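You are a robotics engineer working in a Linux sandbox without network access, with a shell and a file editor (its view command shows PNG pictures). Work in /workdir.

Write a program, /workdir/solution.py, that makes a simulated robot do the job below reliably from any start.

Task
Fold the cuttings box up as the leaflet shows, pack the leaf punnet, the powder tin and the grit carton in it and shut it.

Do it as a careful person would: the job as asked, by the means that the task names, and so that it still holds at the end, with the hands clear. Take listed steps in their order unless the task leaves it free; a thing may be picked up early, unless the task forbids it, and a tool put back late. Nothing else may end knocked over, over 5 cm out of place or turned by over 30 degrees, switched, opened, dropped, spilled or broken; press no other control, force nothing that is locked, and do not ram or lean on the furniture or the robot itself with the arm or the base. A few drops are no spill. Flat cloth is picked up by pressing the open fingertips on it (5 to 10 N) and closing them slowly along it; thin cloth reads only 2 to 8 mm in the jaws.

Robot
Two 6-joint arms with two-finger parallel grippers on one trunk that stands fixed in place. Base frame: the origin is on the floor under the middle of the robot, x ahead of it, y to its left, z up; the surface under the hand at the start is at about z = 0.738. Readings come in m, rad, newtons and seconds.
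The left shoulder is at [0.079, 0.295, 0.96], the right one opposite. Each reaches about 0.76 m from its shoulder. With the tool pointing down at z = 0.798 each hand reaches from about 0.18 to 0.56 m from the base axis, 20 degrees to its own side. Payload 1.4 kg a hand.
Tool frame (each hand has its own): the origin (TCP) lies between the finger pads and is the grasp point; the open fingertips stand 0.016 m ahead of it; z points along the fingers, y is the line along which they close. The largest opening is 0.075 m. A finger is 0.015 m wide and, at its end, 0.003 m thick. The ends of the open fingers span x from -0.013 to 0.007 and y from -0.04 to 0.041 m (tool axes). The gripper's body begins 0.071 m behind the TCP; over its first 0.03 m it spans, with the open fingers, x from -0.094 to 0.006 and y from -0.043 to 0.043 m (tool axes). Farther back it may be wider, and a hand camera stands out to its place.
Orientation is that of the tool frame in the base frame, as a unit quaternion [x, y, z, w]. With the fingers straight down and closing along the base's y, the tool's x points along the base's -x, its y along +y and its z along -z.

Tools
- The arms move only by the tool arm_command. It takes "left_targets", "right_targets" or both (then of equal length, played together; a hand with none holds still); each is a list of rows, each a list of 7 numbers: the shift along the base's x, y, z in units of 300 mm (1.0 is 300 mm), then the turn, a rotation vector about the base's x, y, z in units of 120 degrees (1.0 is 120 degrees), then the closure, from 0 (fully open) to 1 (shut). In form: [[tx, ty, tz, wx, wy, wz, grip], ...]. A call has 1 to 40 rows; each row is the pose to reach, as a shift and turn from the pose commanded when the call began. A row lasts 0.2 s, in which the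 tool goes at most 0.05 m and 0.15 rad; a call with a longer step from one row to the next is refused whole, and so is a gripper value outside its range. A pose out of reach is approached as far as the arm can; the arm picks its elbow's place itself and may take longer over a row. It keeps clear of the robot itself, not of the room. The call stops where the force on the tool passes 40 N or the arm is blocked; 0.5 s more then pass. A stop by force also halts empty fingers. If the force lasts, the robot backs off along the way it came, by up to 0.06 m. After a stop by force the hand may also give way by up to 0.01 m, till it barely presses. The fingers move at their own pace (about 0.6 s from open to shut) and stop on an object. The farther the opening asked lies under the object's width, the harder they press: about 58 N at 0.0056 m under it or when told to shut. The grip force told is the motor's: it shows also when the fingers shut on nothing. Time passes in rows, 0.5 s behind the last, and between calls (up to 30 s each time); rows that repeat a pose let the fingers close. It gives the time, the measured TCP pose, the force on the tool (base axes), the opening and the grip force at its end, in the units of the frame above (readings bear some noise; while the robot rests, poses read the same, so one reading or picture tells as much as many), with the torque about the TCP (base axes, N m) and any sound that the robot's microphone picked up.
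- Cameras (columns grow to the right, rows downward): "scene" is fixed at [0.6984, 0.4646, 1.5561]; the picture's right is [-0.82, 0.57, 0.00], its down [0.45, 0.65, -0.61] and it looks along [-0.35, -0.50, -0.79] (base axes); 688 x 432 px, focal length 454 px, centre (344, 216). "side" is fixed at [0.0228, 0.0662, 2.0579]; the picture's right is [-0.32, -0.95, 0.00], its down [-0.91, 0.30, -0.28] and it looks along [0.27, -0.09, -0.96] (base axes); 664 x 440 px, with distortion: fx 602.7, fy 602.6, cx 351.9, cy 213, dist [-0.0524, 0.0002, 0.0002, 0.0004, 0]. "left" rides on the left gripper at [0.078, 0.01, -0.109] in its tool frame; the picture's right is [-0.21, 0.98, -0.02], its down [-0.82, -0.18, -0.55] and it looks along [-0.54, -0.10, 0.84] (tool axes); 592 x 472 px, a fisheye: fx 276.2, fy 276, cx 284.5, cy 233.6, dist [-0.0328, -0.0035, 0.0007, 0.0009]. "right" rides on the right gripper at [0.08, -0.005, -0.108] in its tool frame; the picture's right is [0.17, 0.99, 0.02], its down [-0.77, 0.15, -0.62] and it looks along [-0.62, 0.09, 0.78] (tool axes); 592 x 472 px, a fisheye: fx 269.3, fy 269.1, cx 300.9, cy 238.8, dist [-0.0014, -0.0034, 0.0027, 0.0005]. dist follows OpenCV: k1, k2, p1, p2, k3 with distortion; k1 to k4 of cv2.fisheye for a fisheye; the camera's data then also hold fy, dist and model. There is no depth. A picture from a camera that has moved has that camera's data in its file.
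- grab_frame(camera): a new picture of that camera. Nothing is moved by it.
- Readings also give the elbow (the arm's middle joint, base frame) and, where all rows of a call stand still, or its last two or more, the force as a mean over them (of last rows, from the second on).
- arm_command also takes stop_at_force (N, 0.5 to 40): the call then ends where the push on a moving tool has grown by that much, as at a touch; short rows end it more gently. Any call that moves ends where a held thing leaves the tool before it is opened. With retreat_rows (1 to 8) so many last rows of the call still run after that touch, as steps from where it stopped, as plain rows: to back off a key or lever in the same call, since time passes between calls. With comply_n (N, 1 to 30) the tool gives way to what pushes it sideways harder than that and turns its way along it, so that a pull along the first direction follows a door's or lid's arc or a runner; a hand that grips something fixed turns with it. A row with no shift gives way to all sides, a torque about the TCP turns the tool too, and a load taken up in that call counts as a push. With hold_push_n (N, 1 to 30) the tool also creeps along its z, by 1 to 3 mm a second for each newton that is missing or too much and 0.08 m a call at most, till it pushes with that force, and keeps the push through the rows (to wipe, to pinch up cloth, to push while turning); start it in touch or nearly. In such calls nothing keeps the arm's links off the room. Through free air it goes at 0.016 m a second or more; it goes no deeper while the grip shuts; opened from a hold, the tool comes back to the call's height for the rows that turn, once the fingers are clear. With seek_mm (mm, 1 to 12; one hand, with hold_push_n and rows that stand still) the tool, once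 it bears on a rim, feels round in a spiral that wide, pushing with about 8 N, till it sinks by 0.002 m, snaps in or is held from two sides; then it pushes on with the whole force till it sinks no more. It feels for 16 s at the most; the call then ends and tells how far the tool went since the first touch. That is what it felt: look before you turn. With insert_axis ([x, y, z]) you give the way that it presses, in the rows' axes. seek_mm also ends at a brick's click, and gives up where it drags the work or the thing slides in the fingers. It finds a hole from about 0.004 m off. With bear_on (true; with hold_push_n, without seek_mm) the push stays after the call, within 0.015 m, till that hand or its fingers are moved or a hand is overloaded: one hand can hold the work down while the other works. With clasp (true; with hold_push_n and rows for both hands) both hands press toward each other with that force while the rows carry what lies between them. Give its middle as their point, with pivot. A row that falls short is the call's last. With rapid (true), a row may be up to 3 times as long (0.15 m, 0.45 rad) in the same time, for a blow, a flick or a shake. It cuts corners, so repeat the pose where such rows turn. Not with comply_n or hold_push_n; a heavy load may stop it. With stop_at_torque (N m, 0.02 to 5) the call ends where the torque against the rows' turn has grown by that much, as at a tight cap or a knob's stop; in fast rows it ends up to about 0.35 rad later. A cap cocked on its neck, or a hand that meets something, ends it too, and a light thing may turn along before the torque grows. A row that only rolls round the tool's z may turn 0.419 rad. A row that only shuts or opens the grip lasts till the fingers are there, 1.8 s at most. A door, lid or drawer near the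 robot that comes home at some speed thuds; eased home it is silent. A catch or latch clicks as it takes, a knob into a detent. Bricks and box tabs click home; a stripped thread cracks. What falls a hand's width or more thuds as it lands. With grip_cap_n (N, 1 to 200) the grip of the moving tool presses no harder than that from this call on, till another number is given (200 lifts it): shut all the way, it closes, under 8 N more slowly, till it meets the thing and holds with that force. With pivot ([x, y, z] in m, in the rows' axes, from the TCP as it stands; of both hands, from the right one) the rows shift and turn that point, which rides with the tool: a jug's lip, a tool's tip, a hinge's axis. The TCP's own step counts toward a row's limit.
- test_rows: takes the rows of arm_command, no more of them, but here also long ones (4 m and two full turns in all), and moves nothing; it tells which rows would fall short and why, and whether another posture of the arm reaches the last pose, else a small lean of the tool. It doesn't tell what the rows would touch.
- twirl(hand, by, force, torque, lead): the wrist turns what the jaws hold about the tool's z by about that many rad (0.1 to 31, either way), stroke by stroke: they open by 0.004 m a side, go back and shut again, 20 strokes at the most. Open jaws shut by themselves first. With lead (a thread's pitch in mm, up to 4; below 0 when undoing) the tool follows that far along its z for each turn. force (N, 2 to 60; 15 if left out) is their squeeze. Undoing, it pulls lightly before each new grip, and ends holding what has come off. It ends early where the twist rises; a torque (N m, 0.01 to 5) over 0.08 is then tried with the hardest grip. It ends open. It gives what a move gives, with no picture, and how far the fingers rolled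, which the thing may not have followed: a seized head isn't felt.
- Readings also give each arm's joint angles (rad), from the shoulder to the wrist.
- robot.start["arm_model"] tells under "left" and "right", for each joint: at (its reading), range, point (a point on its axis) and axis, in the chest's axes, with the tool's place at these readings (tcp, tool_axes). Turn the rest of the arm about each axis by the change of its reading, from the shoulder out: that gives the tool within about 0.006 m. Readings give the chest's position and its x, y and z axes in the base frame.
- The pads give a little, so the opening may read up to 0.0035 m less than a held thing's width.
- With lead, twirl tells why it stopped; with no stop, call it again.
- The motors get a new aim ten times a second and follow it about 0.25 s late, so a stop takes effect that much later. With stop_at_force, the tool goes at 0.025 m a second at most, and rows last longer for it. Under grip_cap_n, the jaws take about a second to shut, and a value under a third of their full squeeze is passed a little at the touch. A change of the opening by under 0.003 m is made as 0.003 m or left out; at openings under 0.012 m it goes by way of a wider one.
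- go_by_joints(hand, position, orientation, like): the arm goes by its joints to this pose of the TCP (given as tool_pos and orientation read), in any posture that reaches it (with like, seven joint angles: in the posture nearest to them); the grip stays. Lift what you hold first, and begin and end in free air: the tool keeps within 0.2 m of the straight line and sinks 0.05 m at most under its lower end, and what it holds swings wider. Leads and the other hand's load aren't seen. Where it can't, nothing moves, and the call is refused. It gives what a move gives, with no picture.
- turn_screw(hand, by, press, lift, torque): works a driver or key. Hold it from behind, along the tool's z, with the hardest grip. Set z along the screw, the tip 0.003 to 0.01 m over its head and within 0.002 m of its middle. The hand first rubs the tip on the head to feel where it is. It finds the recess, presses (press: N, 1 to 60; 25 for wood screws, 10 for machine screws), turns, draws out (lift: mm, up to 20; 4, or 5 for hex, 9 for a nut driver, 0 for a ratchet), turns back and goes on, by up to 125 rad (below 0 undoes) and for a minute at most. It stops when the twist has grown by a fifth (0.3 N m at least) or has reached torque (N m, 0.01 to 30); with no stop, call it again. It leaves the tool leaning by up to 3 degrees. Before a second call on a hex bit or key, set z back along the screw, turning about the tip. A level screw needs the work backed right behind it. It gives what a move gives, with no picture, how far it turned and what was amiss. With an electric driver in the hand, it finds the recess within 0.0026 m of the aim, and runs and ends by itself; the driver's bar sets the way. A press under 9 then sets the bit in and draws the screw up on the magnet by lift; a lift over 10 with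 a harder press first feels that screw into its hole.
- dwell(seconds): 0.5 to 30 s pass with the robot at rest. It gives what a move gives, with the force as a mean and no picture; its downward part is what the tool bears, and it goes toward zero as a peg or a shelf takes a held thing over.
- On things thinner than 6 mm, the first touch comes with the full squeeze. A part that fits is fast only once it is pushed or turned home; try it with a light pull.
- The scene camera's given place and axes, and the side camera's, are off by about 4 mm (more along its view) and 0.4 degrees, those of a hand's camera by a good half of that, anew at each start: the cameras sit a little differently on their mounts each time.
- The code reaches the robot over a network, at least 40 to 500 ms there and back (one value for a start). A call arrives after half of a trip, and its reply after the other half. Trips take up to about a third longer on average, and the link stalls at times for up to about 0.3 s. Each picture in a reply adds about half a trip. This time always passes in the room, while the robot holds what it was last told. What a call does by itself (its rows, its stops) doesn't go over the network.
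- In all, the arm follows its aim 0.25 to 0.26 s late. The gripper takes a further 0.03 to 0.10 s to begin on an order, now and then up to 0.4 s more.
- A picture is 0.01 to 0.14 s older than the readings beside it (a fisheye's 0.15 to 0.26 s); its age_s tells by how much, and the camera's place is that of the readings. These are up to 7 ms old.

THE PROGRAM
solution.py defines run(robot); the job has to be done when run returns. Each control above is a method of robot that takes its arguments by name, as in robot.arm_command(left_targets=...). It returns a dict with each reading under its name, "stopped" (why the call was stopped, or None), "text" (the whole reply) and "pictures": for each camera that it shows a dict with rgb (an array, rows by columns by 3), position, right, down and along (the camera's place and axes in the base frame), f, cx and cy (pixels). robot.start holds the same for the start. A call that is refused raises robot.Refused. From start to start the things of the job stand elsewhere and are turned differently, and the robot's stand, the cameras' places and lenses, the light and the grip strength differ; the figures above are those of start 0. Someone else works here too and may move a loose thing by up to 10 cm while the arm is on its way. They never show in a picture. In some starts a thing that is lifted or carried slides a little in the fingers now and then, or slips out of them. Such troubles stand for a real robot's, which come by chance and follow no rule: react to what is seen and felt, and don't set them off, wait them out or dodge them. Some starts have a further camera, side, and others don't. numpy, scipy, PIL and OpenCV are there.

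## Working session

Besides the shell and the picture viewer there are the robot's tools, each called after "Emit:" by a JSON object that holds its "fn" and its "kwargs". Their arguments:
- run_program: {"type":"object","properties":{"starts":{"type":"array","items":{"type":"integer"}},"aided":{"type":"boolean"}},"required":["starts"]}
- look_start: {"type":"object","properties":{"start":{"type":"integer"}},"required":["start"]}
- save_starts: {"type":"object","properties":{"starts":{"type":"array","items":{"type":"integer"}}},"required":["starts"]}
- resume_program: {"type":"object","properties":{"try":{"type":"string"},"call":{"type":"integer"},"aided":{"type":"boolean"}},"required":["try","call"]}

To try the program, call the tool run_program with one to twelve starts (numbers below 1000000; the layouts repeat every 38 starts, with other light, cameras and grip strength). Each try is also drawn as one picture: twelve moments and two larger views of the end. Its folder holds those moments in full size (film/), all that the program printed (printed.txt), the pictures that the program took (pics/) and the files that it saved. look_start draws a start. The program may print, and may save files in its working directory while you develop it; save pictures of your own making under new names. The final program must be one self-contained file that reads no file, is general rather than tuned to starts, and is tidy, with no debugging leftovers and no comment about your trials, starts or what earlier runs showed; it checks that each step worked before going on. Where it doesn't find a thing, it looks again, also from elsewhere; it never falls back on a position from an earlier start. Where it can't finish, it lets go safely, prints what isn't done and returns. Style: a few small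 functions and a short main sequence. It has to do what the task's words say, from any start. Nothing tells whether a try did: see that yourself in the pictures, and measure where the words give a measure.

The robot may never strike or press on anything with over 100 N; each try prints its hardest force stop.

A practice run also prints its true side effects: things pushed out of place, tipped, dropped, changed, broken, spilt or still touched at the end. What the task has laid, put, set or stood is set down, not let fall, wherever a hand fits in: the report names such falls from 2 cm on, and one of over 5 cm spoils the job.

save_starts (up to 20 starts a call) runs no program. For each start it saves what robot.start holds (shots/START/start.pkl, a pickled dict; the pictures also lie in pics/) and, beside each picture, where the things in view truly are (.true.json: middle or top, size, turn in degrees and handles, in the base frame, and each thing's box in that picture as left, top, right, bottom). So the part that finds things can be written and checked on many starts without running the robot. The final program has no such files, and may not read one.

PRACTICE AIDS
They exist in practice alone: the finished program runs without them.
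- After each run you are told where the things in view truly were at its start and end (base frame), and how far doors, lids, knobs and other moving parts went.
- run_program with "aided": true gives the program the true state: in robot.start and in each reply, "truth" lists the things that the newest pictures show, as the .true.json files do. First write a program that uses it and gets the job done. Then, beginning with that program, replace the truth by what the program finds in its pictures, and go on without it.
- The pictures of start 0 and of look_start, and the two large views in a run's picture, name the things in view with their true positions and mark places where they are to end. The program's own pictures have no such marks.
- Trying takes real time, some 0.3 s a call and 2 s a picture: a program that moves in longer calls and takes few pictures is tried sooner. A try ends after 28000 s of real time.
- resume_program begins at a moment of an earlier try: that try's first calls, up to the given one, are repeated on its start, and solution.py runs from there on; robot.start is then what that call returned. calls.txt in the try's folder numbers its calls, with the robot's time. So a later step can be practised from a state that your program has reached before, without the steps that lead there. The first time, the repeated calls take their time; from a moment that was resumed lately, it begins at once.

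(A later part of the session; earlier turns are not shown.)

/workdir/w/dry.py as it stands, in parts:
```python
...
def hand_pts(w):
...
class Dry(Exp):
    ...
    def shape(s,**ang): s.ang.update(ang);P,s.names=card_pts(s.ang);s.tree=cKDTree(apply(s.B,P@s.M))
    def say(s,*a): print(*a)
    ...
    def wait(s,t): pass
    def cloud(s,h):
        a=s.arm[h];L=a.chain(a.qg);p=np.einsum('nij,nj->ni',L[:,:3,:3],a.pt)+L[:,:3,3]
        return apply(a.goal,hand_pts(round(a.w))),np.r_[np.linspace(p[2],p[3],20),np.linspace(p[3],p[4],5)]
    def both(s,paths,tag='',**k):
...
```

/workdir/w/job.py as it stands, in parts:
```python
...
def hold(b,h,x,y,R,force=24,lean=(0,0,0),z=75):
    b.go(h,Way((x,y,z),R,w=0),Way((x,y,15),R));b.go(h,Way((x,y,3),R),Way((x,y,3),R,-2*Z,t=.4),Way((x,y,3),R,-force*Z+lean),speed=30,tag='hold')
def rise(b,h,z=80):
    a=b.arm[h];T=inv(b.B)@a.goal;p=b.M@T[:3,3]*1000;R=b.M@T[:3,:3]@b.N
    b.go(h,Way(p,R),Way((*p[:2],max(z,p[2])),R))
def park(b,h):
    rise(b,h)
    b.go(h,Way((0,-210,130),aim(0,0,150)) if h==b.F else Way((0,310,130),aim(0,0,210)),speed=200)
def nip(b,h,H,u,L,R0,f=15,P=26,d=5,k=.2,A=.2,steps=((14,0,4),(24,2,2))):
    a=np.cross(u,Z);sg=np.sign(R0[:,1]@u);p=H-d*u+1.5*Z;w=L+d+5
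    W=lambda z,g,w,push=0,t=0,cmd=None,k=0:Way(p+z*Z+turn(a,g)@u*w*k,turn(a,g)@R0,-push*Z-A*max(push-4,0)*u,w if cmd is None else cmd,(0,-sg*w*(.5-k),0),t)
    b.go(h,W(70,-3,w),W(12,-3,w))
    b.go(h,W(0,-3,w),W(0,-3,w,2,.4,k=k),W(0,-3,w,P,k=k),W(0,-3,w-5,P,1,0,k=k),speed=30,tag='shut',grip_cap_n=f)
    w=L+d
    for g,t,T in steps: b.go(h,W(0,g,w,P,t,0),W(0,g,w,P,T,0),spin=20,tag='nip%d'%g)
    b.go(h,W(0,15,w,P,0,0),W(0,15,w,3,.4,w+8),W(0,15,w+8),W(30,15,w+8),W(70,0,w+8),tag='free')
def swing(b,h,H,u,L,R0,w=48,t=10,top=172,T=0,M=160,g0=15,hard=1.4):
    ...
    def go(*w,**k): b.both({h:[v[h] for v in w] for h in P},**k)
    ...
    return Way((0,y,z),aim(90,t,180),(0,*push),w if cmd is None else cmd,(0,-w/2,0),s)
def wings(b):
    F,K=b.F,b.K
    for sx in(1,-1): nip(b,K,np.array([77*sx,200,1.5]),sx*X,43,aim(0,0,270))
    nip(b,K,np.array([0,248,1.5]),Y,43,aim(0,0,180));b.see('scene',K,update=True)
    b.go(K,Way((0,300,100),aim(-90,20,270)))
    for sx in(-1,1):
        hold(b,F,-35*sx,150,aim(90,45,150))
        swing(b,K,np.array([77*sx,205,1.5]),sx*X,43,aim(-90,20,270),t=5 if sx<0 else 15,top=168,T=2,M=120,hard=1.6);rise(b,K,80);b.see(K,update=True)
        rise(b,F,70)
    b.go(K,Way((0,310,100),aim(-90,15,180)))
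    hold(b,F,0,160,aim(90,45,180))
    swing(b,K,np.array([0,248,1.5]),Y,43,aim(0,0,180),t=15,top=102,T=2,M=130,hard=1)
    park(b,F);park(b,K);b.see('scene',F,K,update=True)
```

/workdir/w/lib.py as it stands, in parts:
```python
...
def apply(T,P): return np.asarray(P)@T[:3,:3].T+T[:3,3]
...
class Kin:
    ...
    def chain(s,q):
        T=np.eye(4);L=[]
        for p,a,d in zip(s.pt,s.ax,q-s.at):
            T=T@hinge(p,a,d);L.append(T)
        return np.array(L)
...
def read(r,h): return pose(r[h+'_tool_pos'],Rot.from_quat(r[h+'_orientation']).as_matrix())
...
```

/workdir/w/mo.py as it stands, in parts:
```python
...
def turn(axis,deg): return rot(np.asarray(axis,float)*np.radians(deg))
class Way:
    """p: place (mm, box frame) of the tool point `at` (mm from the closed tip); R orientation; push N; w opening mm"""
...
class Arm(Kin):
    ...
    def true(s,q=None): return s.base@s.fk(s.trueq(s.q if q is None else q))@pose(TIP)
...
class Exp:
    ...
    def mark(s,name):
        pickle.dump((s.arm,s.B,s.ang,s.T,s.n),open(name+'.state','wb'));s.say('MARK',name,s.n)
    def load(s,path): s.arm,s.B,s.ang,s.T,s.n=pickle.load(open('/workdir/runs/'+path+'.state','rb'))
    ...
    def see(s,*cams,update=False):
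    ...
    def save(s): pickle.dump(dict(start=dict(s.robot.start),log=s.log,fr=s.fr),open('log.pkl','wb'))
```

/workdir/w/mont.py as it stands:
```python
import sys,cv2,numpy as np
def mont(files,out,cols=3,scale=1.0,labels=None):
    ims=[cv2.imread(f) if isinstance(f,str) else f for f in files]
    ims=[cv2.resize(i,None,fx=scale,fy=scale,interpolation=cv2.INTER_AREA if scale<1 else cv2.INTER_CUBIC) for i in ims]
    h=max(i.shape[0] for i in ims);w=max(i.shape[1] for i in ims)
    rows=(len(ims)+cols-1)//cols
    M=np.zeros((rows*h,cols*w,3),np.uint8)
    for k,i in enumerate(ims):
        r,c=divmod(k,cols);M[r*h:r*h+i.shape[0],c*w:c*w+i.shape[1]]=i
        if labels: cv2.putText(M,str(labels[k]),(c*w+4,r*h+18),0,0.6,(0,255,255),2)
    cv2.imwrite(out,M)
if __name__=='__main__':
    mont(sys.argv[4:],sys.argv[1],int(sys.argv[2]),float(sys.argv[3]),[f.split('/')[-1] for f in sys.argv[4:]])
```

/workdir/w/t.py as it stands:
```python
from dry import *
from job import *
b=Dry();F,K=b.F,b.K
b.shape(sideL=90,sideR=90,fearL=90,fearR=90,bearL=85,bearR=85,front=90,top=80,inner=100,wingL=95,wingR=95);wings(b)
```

```bash
cd /workdir && python - <<'EOF'
s=open('w/job.py').read()
s=s[:s.index('def wings')]+'''def wings(b):
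    F,K=b.F,b.K
    for sx in(1,-1): nip(b,K,np.array([77*sx,200,1.5]),sx*X,43,aim(0,0,270))
    nip(b,K,np.array([0,248,1.5]),Y,43,aim(0,0,180));b.see('scene',K,update=True)
    b.go(K,Way((0,300,100),aim(-90,30,270)))
    hold(b,F,0,145,aim(90,20,180),z=100)
    for sx in(-1,1):
        swing(b,K,np.array([77*sx,205,1.5]),sx*X,43,aim(-90,30,270),t=5 if sx<0 else 15,top=168,T=2,M=120,hard=1.6);rise(b,K,80);b.see(K,update=True)
    b.go(K,Way((0,310,100),aim(-90,15,180)))
    swing(b,K,np.array([0,248,1.5]),Y,43,aim(0,0,180),t=15,top=102,T=2,M=130,hard=1)
    park(b,F);park(b,K);b.see('scene',F,K,update=True)
'''
open('w/job.py','w').write(s)
EOF
cd w; python t.py | grep -vE "^(nip|shut)" | tail -27
```

```text
       F arms  118  j4   31  xmin 0.282 card  25 lid[-20   6 -15]
hold   F arms  121  j4   49  xmin 0.282 card  14 lid[-20   6 -15]
       K arms   15  j6   28  xmin 0.341 card   1 wingL[  6  34 -30]
edge   K arms   16  j6   42  xmin 0.429 card   1 wingL[  1  29 -10]
up35   K arms   17  j4   42  xmin 0.426 card   1 wingL[-28  24 -25]
up80   K arms   20  j4   43  xmin 0.395 card  12 wingL[  6  24 -25]
over   K arms   18  j4   44  xmin 0.360 card   6 wingL[  0 -32 -20]
free   K arms   15  j4   42  xmin 0.363 card   5 wingL[  6 -33 -25]
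       K arms   15  j4   39  xmin 0.405 card  23 wingL[  6 -24   0]
       K arms   18  j3   12  xmin 0.192 card   5 wingR[  6 -26   0]
edge   K arms   41  j3   12  xmin 0.194 card   0 wingR[-12 -24 -20]
up35   K arms   42  j3   15  xmin 0.205 card   1 wingR[  6 -24 -25]
up80   K arms   47  j3   18  xmin 0.215 card  11 wingR[-10 -24 -10]
over   K arms   26  j3   25  xmin 0.242 card   3 wingR[  6  34 -30]
free   K arms   27  j3   24  xmin 0.236 card   1 wingR[  6  33 -25]
       K arms   52  j3   24  xmin 0.236 card  23 wingR[ 6 24  0]
       K arms   56  j3   27  xmin 0.245 card  32 wingR[ 6 24  0]
       K arms  106  j4   40  xmin 0.282 card  22 flap[-7 24  0]
edge   K arms  112  j4   58  xmin 0.282 card  11 flap[-7 24  0]
up35   K arms  105  j4   56  xmin 0.282 card  14 lid[ 6 24  0]
up80   K arms   53  j4   54  xmin 0.282 card  31 lid[ 6 24  0]
over   K arms   39  j4   54  xmin 0.282 card  43 lid[ 6 24  0]
free   K arms   47  j4   49  xmin 0.282 card  37 lid[ 6 24  0]
       F arms   96  j4   40  xmin 0.282 card  14 lid[-20   6 -15]
       F arms  129  j4   31  xmin 0.367 card  56 bearL[-20   6 -15]
       K arms  393  j4   45  xmin 0.282 card  47 flap[ -7 -26   0]
       K arms  374  j4   32  xmin 0.355 card  81 flap[  6 -26   0]
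```

```bash
cd /workdir && cat > solution.py <<'EOF'
import sys;sys.path.insert(0,'/workdir/w')
from job import *
def run(robot):
    b=Exp(robot);F,K=b.F,b.K;b.load('046_start8/front')
    wings(b);b.mark('wings')
    b.save()
EOF
```

```text
(no output)
```

Emit:
{"fn": "resume_program", "kwargs": {"try": "046_start8", "call": 147, "aided": true}}

```text
start 8: the program ran to its end; ended at 499 s after 50 calls; force stops 0; side effects: none; picture: runs/047_start8/film.png
truly, at the start (base frame, m): cuttings box middle [0.362, 0.004, 0.738], turned 9.0 degrees; leaf punnet middle [0.302, 0.389, 0.747], turned -18.0 degrees; cuttings box inside top [0.362, 0.005, 0.739], turned 9.0 degrees; powder tin middle [0.399, -0.397, 0.747], turned -16.0 degrees; grit carton middle [0.509, 0.319, 0.746], turned 33.0 degrees; cuttings box left front ear middle [0.271, -0.107, 0.738], turned to -0.0 degrees (shut 90.0, open 0.0); cuttings box left side middle [0.256, -0.013, 0.738], turned to -0.0 degrees (shut 90.0, open 0.0); cuttings box front wall middle [0.377, -0.09, 0.738], turned to -0.0 degrees (shut 90.0, open 0.0); cuttings box lid middle [0.333, 0.186, 0.738], turned to 0.0 degrees (shut 90.0, open 0.0); cuttings box wall top middle [0.381, -0.118, 0.738], turned to -0.0 degrees (shut 90.0, open 0.0); cuttings box left lid wing middle [0.238, 0.174, 0.738], turned to 0.0 degrees (shut 90.0, open 0.0); cuttings box back wall middle [0.347, 0.097, 0.738], turned to -0.0 degrees (shut 90.0, open 0.0); cuttings box left back ear middle [0.241, 0.08, 0.738], turned to 0.0 degrees (shut 90.0, open 0.0); cuttings box inner wall middle [0.386, -0.146, 0.738], turned to -0.0 degrees (shut 90.0, open 0.0); cuttings box lid flap middle [0.32, 0.27, 0.738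], turned to 0.0 degrees (shut 90.0, open 0.0); cuttings box right lid wing middle [0.427, 0.204, 0.738], turned to 0.0 degrees (shut 90.0, open 0.0)
truly, at the end (base frame, m): cuttings box middle [0.378, -0.043, 0.738], turned 1.0 degrees; leaf punnet middle [0.302, 0.389, 0.747], turned -18.0 degrees; cuttings box inside top [0.378, -0.042, 0.739], turned 1.0 degrees; powder tin middle [0.399, -0.397, 0.747], turned -16.0 degrees; grit carton middle [0.509, 0.319, 0.746], turned 33.0 degrees; cuttings box lid flap middle [0.372, 0.216, 0.755], turned to 56.6 degrees (shut 90.0, open 0.0); cuttings box wall top middle [0.379, -0.109, 0.79], turned to 80.0 degrees (shut 90.0, open 0.0); cuttings box front wall middle [0.379, -0.113, 0.764], turned to 89.5 degrees (shut 90.0, open 0.0); cuttings box right lid wing middle [0.448, 0.146, 0.757], turned to 96.5 degrees (shut 90.0, open 0.0); cuttings box inner wall middle [0.379, -0.106, 0.765], turned to 99.0 degrees (shut 90.0, open 0.0); cuttings box left lid wing middle [0.298, 0.142, 0.757], turned to 95.4 degrees (shut 90.0, open 0.0); cuttings box lid middle [0.373, 0.141, 0.738], turned to 0.0 degrees (shut 90.0, open 0.0); cuttings box left front ear middle [0.327, -0.11, 0.763], turned to 89.6 degrees (shut 90.0, open 0.0); cuttings box left side middle [0.296, -0.045, 0.764], turned to 90.0 degrees (shut 90.0, open 0.0); cuttings box right side middle [0.459, -0.041, 0.764], turned to 90.0 degrees (shut 90.0, open 0.0); cuttings box back wall middle [0.375, 0.051, 0.738], turned to -0.0 degrees (shut 90.0, open 0.0)
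truly, parts that move: cuttings box left front ear turns from 90 (shut) to 0 (open) degrees: -0 at the start, -0 to 95.4 on the way, 89.6 at the end; cuttings box left side turns from 90 (shut) to 0 (open) degrees: -0 at the start, -0 to 90.3 on the way, 90 at the end; cuttings box front wall turns from 90 (shut) to 0 (open) degrees: -0 at the start, -0 to 90.6 on the way, 89.5 at the end; cuttings box lid turns from 90 (shut) to 0 (open) degrees: 0 at the start, 0 to 0.1 on the way, 0 at the end; cuttings box wall top turns from 90 (shut) to 0 (open) degrees: -0 at the start, -0 to 97.7 on the way, 80 at the end; cuttings box left lid wing turns from 90 (shut) to 0 (open) degrees: 0 at the start, 0 to 172 on the way, 95.4 at the end; cuttings box back wall turns from 90 (shut) to 0 (open) degrees: -0 at the start, -0 to -0 on the way, -0 at the end; cuttings box left back ear turns from 90 (shut) to 0 (open) degrees: 0 at the start, 0 to 83.8 on the way, 83.7 at the end
```

```bash
cd /workdir && ./lg; ls runs/047*/pics | grep png | tr '\n' ' '
```

```text
== runs/047_start8/log.txt
149 shut l want [ 82 200 2] off [ 1 1 -2] F [ 5 0 24] w 44.7 
150 nip14 l want [ 72 200 3] off [-1 1 -3] F [ 6 0 25] w 44.0 wingL=19
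151 nip24 l want [ 72 200 3] off [-2 1 -4] F [ 6 1 25] w 42.1 wingL=29
152 free l want [ 72 200 73] off [0 0 0] F [-3 -3 -1] w 56.4 wingL=12
154 shut l want [-82 200 2] off [ 3 -2 -4] F [-8 -1 23] w 48.3 
155 nip14 l want [-72 200 3] off [ 7 -1 -4] F [-4 1 24] w 47.5 wingR=20
156 nip24 l want [-72 200 3] off [ 8 0 -5] F [-6 0 24] w 46.5 wingR=31
157 free l want [-72 200 73] off [0 1 0] F [9 3 1] w 55.9 wingR=13
159 shut l want [ 0 253 2] off [ 4 0 -2] F [ 3 5 25] w 48.0 
160 nip14 l want [ 0 243 3] off [ 3 -2 -2] F [ 1 6 26] w 47.0 flap=19
161 nip24 l want [ 0 243 3] off [ 3 -3 -3] F [ 0 4 25] w 45.1 flap=30
162 free l want [ 0 243 73] off [ 3 1 -1] F [-1 0 -2] w 56.1 flap=12
164 box [1. 2. 1.] 1.0 0 
167 hold r want [ 0 145 3] off [ 7 -6 -9] F [ 0 2 24] w 0.0 
 call 168 ['the right forearm leant on something, up to 5 N']
169 edge l want [-115 205 0] off [-3 -1 1] F [5 1 0] w 47.3 
170 up35 l want [-112 205 14] off [1 0 0] F [-6 0 -3] w 47.5 wingR=31
171 up80 l want [-81 205 33] off [0 0 1] F [4 1 0] w 47.5 wingR=82
172 over l want [-46 205 10] off [ 4 0 -3] F [-3 0 7] w 47.2 wingR=172
173 free l want [-91 205 59] off [2 1 1] F [ 2 0 -2] w 47.3 wingR=96
175 box [0. 0. 1.] 1.0 0 
 call 176 ['the right forearm leant on something, up to 5 N']
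177 edge l want [113 205 1] off [15 2 -1] F [ 5 3 10] w 47.5 
178 up35 l want [110 205 14] off [2 0 1] F [ 1 0 -5] w 47.5 wingL=30
179 up80 l want [ 87 205 32] off [16 1 -4] F [ 8 -2 1] w 47.6 wingL=49
180 over l want [ 46 205 10] off [ 1 0 -3] F [ 2 -1 4] w 47.2 wingL=172
181 free l want [ 91 205 59] off [2 1 0] F [-3 1 -1] w 47.2 wingL=95
183 box [0. 0. 1.] 1.0 0 
186 edge l want [ 0 284 1] off [1 3 0] F [1 1 1] w 47.3 
187 up35 l want [ 0 281 14] off [ 1 -2 2] F [ 1 5 -4] w 47.5 flap=35
188 up80 l want [ 0 258 32] off [ 1 -1 2] F [-1 3 -7] w 47.5 flap=75
189 over l want [ 0 243 33] off [ 1 -4 1] F [2 3 1] w 47.5 flap=105
190 free l want [ 0 284 49] off [-1 -1 2] F [ 2 0 -1] w 47.2 flap=57
197 box [0. 0. 1.] 1.0 0 
MARK wings 197
187_left.png 206_scene.png 207_left.png 219_left.png 227_left.png 240_scene.png 241_right.png 242_left.png 
```

```bash
cd /workdir && ls runs/047_start8/film; sed -n '166,180p' runs/047_start8/calls.txt | tr '\n' ' '; P=runs/047_start8; python w/mont.py w/a.png 3 0.8 $P/film/0[5-9]*.png $P/pics/219_left.png
```

```text
00_311s.png
01_330s.png
02_348s.png
03_371s.png
04_394s.png
05_417s.png
06_417s.png
07_427s.png
08_451s.png
09_476s.png
10_497s.png
11_499s.png
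166 435.7 s arm_command 167 438.5 s arm_command 168 441.3 s arm_command 169 443.2 s arm_command 170 444.8 s arm_command 171 446.7 s arm_command 172 451.1 s arm_command 173 453.7 s arm_command 174 454.9 s arm_command 175 455.3 s grab_frame 176 458.5 s arm_command 177 460.4 s arm_command 178 462.1 s arm_command 179 463.7 s arm_command 180 468.2 s arm_command 
```

View /workdir/w/a.png

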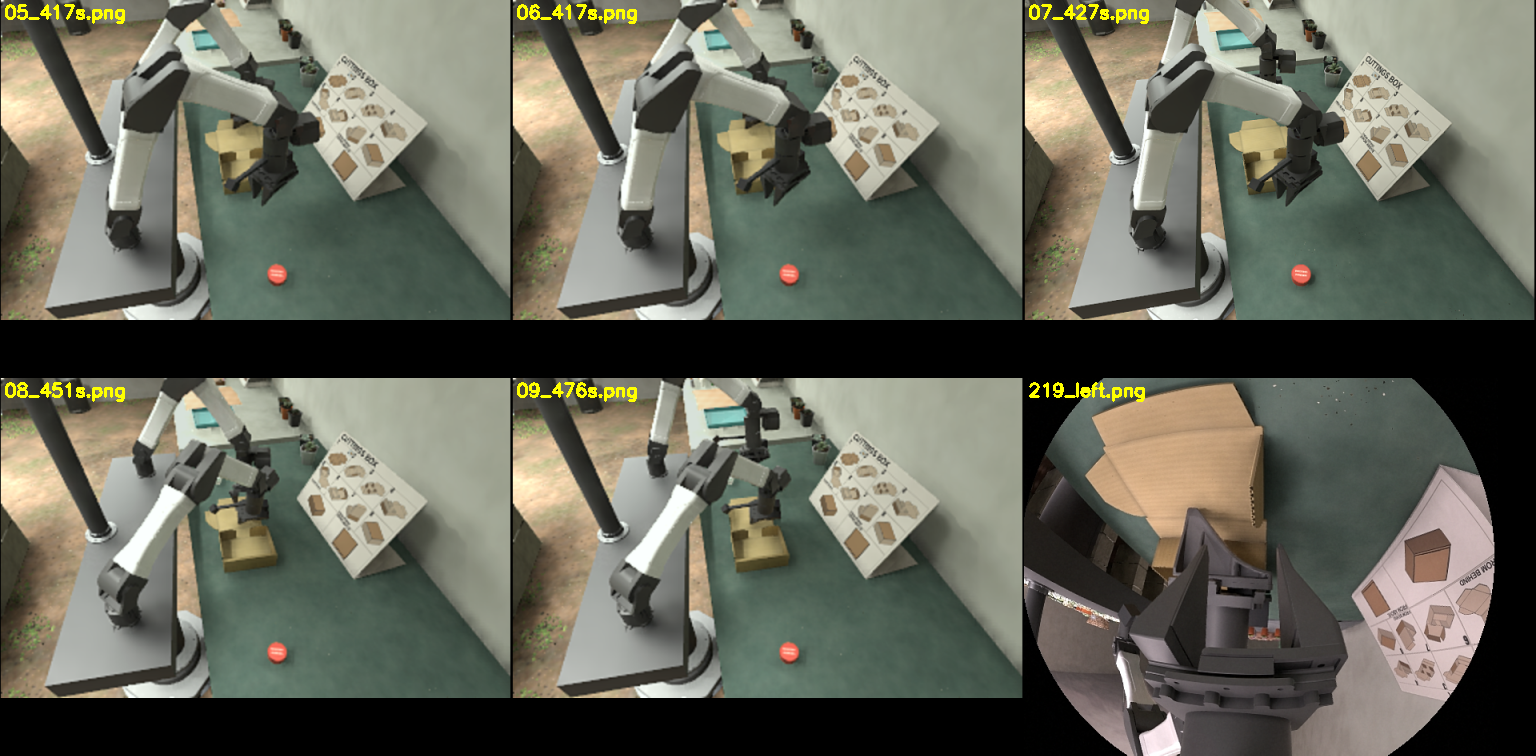

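```bash
cd /workdir/w && cat > /tmp/b.py <<'EOF'
import sys;sys.path.insert(0,'/workdir/w')
from dry import *
for n in(167,169,170,172,173,175,177,179,180):
    arm,B,ang,T,_=pickle.load(open(f'/workdir/runs/047_start8/st/{n}.state','rb'))
    P={h:apply(a.true(),hand_pts(round(a.w))) for h,a in arm.items()}
    d,i=cKDTree(P['left']).query(P['right']);j=d.argmin()
    a=arm['right'];L=a.chain(a.q);p=np.einsum('nij,nj->ni',L[:,:3,:3],a.pt)+L[:,:3,3]
    print(n,round(d[j]*1000),'K',(hand_pts(round(arm['left'].w))[i[j]]*1000).round(),'F',(hand_pts(0)[j]*1000).round(),(apply(inv(B),P['right'][j])*1000).round(),np.degrees(a.q).round())
print((apply(inv(B),p)*1000).round())
print(T.keys())
EOF
python /tmp/b.py; grep -l leant ../runs/*/log.txt; grep -h -B1 -A1 leant ../runs/03*/log.txt | cut -c1-150 | head -20
```

```text
167 143 K [-15.  28. -10.] F [-32.  43. -87.] [ 28. 152.  90.] [44. 59. 73. 33. 75. 46.]
169 24 K [-94. -12. -87.] F [ -94.   43. -117.] [ 90. 143. 116.] [44. 59. 73. 33. 74. 46.]
170 30 K [-53. -24. -55.] F [-79.  43. -87.] [ 74. 152.  88.] [44. 59. 73. 33. 74. 46.]
172 23 K [-94.  43. -87.] F [ -79.   43. -117.] [ 75. 143. 116.] [44. 59. 73. 33. 74. 46.]
173 38 K [-24.  24. -20.] F [-94.  43. -87.] [ 89. 152.  88.] [44. 59. 73. 33. 74. 46.]
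175 41 K [-11.  24.  -5.] F [-94.  43. -87.] [ 89. 152.  88.] [44. 59. 73. 33. 74. 46.]
177 48 K [-94.  27. -87.] F [  96.   20. -120.] [-100.  120.  117.] [44. 59. 73. 33. 74. 46.]
179 54 K [-94.   4. -87.] F [  96.   20. -142.] [-100.  113.  138.] [44. 59. 73. 33. 74. 46.]
180 30 K [-53.  41. -55.] F [ -2.  43. -87.] [ -3. 152.  90.] [44. 59. 73. 33. 74. 46.]
[[-323. -250.  183.]
 [-309. -236.  223.]
 [-144.  -82.  361.]
 [  19.   71.  245.]
 [  61.  111.  184.]
 [  33.   98.  141.]]
dict_keys(['cuttings box', 'leaf punnet', 'cuttings box inside', 'powder tin', 'grit carton', 'cuttings box lid', 'cuttings box front wall', 'cuttings box wall top', 'cuttings box lid flap', 'cuttings box left lid wing', 'cuttings box inner wall', 'cuttings box right lid wing', 'cuttings box back wall', 'cuttings box left front ear', 'cuttings box left side', 'cuttings box right front ear', 'cuttings box right side', 'cuttings box right back ear', 'cuttings box left back ear'])
../runs/009_start0/log.txt
../runs/014_start0/log.txt
../runs/047_start8/log.txt
```

```bash
cd /workdir/w && python - <<'EOF'
import cv2,numpy as np
P='/workdir/runs/047_start8/film/'
ims=[cv2.resize(cv2.imread(P+f)[20:280,150:410],None,fx=2.2,fy=2.2,interpolation=cv2.INTER_CUBIC) for f in('07_427s.png','08_451s.png','09_476s.png')]
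cv2.imwrite('a.png',np.hstack(ims))
EOF
```

```text
(no output)
```

View /workdir/w/a.png

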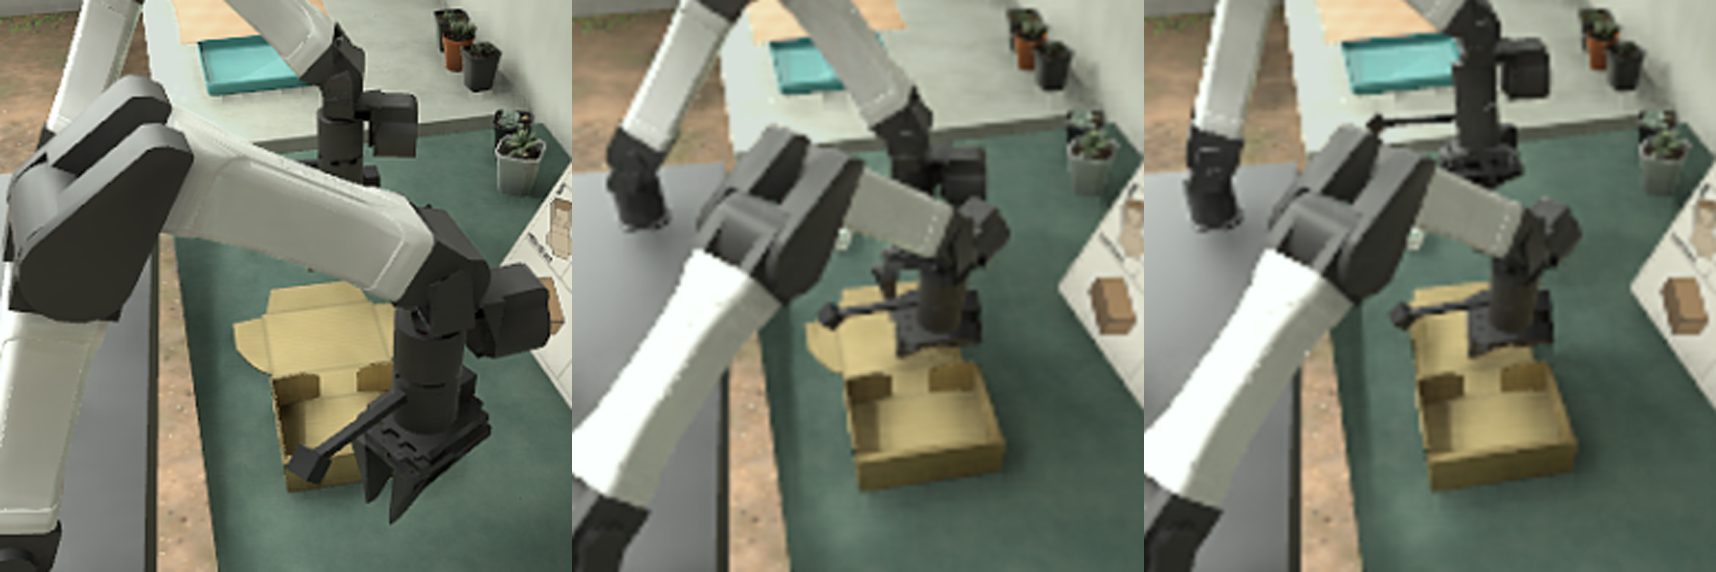

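```bash
cd /workdir
python - <<'EOF'
s=open('w/dry.py').read()
s=s.replace("""        return apply(a.goal,hand_pts(round(a.w))),np.r_[np.linspace(p[2],p[3],20),np.linspace(p[3],p[4],5)]""",
"""        u=L[4,:3,:3]@a.ax[4];u=u*np.sign(u@(p[4]-p[5]))
        return apply(a.goal,hand_pts(round(a.w))),np.r_[np.linspace(p[2],p[3],20),np.linspace(p[3],p[4],5),np.linspace(p[4],p[4]+.035*u,4)]""")
open('w/dry.py','w').write(s)
s=open('w/job.py').read()
s+='''def item(b,name):
    t=b.T[name];p=b.M@apply(inv(b.B),t['centre'])*1000;d=b.M@b.B[:3,:3].T@turn(Z,t['yaw'])@X
    return p,np.degrees(np.arctan2(d[1],d[0])),np.array(t['size'])*1000
def carry(b,h,name,x,y,roll):
    p,a,s=item(b,name);mid=150 if h==b.F else 210
    R=aim(0,0,mid if 'tin' in name else (a-mid+90)%180-90+mid);p[2]=0;w=min(75,s[1]+24)
    b.go(h,Way(p+100*Z,R,w=w),Way(p+7*Z,R),speed=150)
    b.go(h,Way(p+7*Z,R,w=0,t=2.5),tag='grip',grip_cap_n=8)
    Q=aim(0,0,roll)
    b.go(h,Way(p+85*Z,R),Way((x,y,85),Q),Way((x,y,25),Q),speed=150,tag='over')
    b.go(h,Way((x,y,10),Q,t=1),speed=30,tag='set')
    b.go(h,Way((x,y,10),Q,w=s[1]+6,t=1.2),Way((x,y,90),Q),tag='left');b.see(h);b.say(name,item(b,name))
def pack(b):
    hand=lambda n:b.K if item(b,n)[0][1]>45 else b.F
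    sy=1 if hand('powder tin')==b.K else -1
    for n,x,y in(('leaf punnet',-35,2),('grit carton',32,2-23*sy),('powder tin',32,2+29*sy)):
        h=hand(n);carry(b,h,n,x,y,180 if 'grit' in n else 270 if h==b.K else 90);park(b,h)
def chain(back,lid,flap=None,r=0):
    d=lambda g:np.array([0,np.cos(np.radians(g)),np.sin(np.radians(g))])
    p=np.array([0,69,1.5])+51*d(back);g=back+lid
    if flap is not None: p=p+128*d(g);g+=flap
    return p+r*d(g)-1.5*d(g+90),d(g+90)
def lid1(b):
    F,K=b.F,b.K
    C=lambda y,z,f=0:Way((0,y,z),aim(90,50,180),(0,0,-f),20,(0,10,0))
    b.go(F,C(-90,75),C(-76,50),grip_cap_n=200);b.go(F,C(-71,41),C(-70.5,38,2),C(-70.5,38,14),speed=30,tag='clamp')
    def on(back,lid,flap,t,f=1,out=0,s=0):
        p,n=chain(back,lid,flap,22);v=p-(chain(90,0)[0] if back==90 else (0,69,0))
        return Way(p-(2+out)*n,aim(-90,t,180),f*140*np.cross(X,v)/(v@v),0,t=s)
    b.go(K,Way((0,310,70),aim(-90,55,180),w=0),Way((0,290,14),aim(-90,55,180)))
    b.go(K,on(0,0,57,55,0),on(6,3,62,55,.7),speed=30,tag='touch')
    b.go(K,on(25,8,66,50),on(45,8,66,45),speed=70,tag='raise')
    b.go(K,on(67,8,66,40),on(89,8,66,35),speed=70,tag='raise')
    b.go(K,on(90,25,66,30),on(90,40,66,25),on(90,40,66,25,s=2),speed=70,tag='raise');b.see('scene',F,K)
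    b.go(K,on(85,28,62,30,.6),on(68,24,60,35,.3),on(50,20,57,40,0),on(45,18,57,40,0,15),speed=70,tag='back');b.see('scene',F,K)
def lid2(b):
    F,K=b.F,b.K
    def W(back,t,w,push=(0,0),s=0):
        d=turn(X,back);return Way((0,69,1.5)+d@(0,36,-1.5),aim(-90,t,180),(0,*push),w,(0,-w/2,0),s)
    b.go(K,Way((0,190,170),aim(-90,50,180),w=56),Way((0,150,50),aim(-90,70,180)))
    b.go(K,W(50,70,56),W(70,68,56,(-1,0)),speed=40,tag='fork')
    b.go(K,W(89,58,56,(-2.4,-1.5)),speed=30,tag='fork')
    b.go(K,W(90,48,56,(-2.2,-2.5)),speed=30,tag='fork');b.see('scene',F,K)
    def on(lid,flap,f=0,out=0,down=0):
        p,n=chain(90,lid,flap,26);return Way(p-(2+out)*n,aim(90,40,180),f*n-down*Z,0)
    C=lambda y,z,f=0:Way((0,y,z),aim(90,50,180),(0,0,-f),20,(0,10,0))
    b.go(F,C(-70.5,38),C(-110,62),on(54,57,0,25),tag='ready');b.see('scene',F,K)
    b.both({F:[on(55,60),on(57,80,2.3)],K:[W(90,48,56,(-2.2,-2.5)),W(90,48,56,(-4,-1))]},speed=25,tag='tuck')
    b.both({F:[on(60,108,5,0,1)],K:[W(90,50,56,(-7,0))]},speed=25,tag='tuck')
    b.both({F:[on(68,108,5,0,1)],K:[W(90,50,56,(-7,0))]},speed=25,tag='tuck')
    b.both({F:[on(75,104,4.5,0,1)],K:[W(90,50,56,(-7,0))]},speed=25,tag='tuck');b.see('scene',F,K)
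    b.go(K,W(90,30,52,(-5,-3)),speed=25,tag='take')
    b.both({F:[on(75,104,0,0),on(70,95,0,25)],K:[W(90,28,51,(-1.5,-4))]*2},speed=25,tag='off')
    b.go(K,W(90,17,48,(-1,-7),2),speed=25,tag='press');b.see('scene',F,K)
    b.go(K,W(90,19,48),Way((0,60,80),aim(-90,20,180),w=60),tag='free')
    park(b,F);park(b,K);b.see('scene',F,K,update=True);b.wait(10);b.see('scene')
'''
open('w/job.py','w').write(s)
EOF
cat > w/t.py <<'EOF'
from dry import *
from job import *
b=Dry();F,K=b.F,b.K
b.shape(sideL=90,sideR=90,fearL=90,fearR=90,bearL=85,bearR=85,front=90,top=80,inner=100,wingL=95,wingR=95,flap=57);lid1(b);b.shape(back=53,lid=20);lid2(b)
EOF
cd w; python t.py; cd ..; cat > solution.py <<'EOF'
import sys;sys.path.insert(0,'/workdir/w')
from job import *
def run(robot):
    b=Exp(robot);F,K=b.F,b.K;b.load('047_start8/wings')
    pack(b);b.see('scene',F,K,update=True);b.mark('packed')
    lid1(b);lid2(b)
    b.save()
EOF
```

```text
       F arms  372  j4   32  xmin 0.282 card  13 inner[ -7 -12   0]
clamp  F arms  381  j5   39  xmin 0.282 card   3 inner[-11 -10  -5]
       K arms  397  j4   29  xmin 0.282 card  29 flap[-20   6 -15]
touch  K arms  437  j5   34  xmin 0.282 card   2 flap[-20   0 -15]
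raise  K arms  341  j5   35  xmin 0.282 card  23 flap[-20  -6 -15]
raise  K arms  202  j4   43  xmin 0.372 card 138 wingL[-20  -6 -15]
raise  K arms  130  j4   37  xmin 0.372 card 112 inner[-20  -6 -15]
back   K arms  142  j4   38  xmin 0.372 card 122 inner[-20  -6 -15]
       K arms  320  j5   18  xmin 0.282 card  25 lid[ 6 30  0]
fork   K arms  243  j5   19  xmin 0.282 card   0 lid[-38  28 -45]
fork   K arms  225  j5   30  xmin 0.282 card   0 lid[  6  20 -94]
fork   K arms  219  j5   41  xmin 0.282 card   0 lid[-38 -28 -45]
ready  F arms  216  j5   38  xmin 0.282 card   3 inner[-11 -10  -5]
tuck   F arms  204  j5   49  xmin 0.372 card  60 inner[-20   6 -15]
tuck   K arms  204  j5   44  xmin 0.282 card   1 lid[   6   12 -117]
tuck   F arms  202  j5   47  xmin 0.282 card  45 inner[-20   6 -15]
tuck   K arms  202  j5   40  xmin 0.282 card   0 lid[  6 -28 -50]
tuck   F arms  206  j5   47  xmin 0.282 card  29 top[-20   6 -15]
tuck   K arms  206  j5   40  xmin 0.282 card   1 flap[ -61   29 -133]
tuck   F arms  206  j5   47  xmin 0.282 card  15 top[-20   6 -15]
tuck   K arms  206  j5   40  xmin 0.282 card   1 flap[ -61   29 -133]
take   K arms  162  j5   49  xmin 0.282 card   0 lid[-21 -26 -80]
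off    F arms  156  j5   48  xmin 0.282 card  15 top[-20   6 -15]
off    K arms  156  j4   62  xmin 0.282 card   0 wingR[  74    7 -112]
press  K arms  140  j4   52  xmin 0.282 card   0 lid[  6 -43 -87]
free   K arms  147  j4   49  xmin 0.282 card   1 lid[  6 -47 -55]
       F arms  175  j5   48  xmin 0.282 card  45 top[-20   6 -15]
       F arms  170  j4   31  xmin 0.284 card  56 top[-20   0 -15]
       K arms  177  j4   49  xmin 0.372 card   1 lid[  6 -46 -50]
       K arms  186  j4   32  xmin 0.352 card   0 flap[-25  43 -87]
```

```bash
cd /workdir && cat solution.py && wc -l w/*.py
```

```text
import sys;sys.path.insert(0,'/workdir/w')
from job import *
def run(robot):
    b=Exp(robot);F,K=b.F,b.K;b.load('047_start8/wings')
    pack(b);b.see('scene',F,K,update=True);b.mark('packed')
    lid1(b);lid2(b)
    b.save()
   23 w/cal1.py
   34 w/cal2.py
   29 w/cam.py
   67 w/dry.py
   52 w/exp.py
   13 w/fr.py
   23 w/geo.py
   12 w/geo2.py
  165 w/job.py
   13 w/kp.py
  148 w/lib.py
   99 w/mo.py
   13 w/mont.py
   12 w/survey.py
    4 w/t.py
   16 w/tipshape.py
   18 w/top.py
  741 total
```

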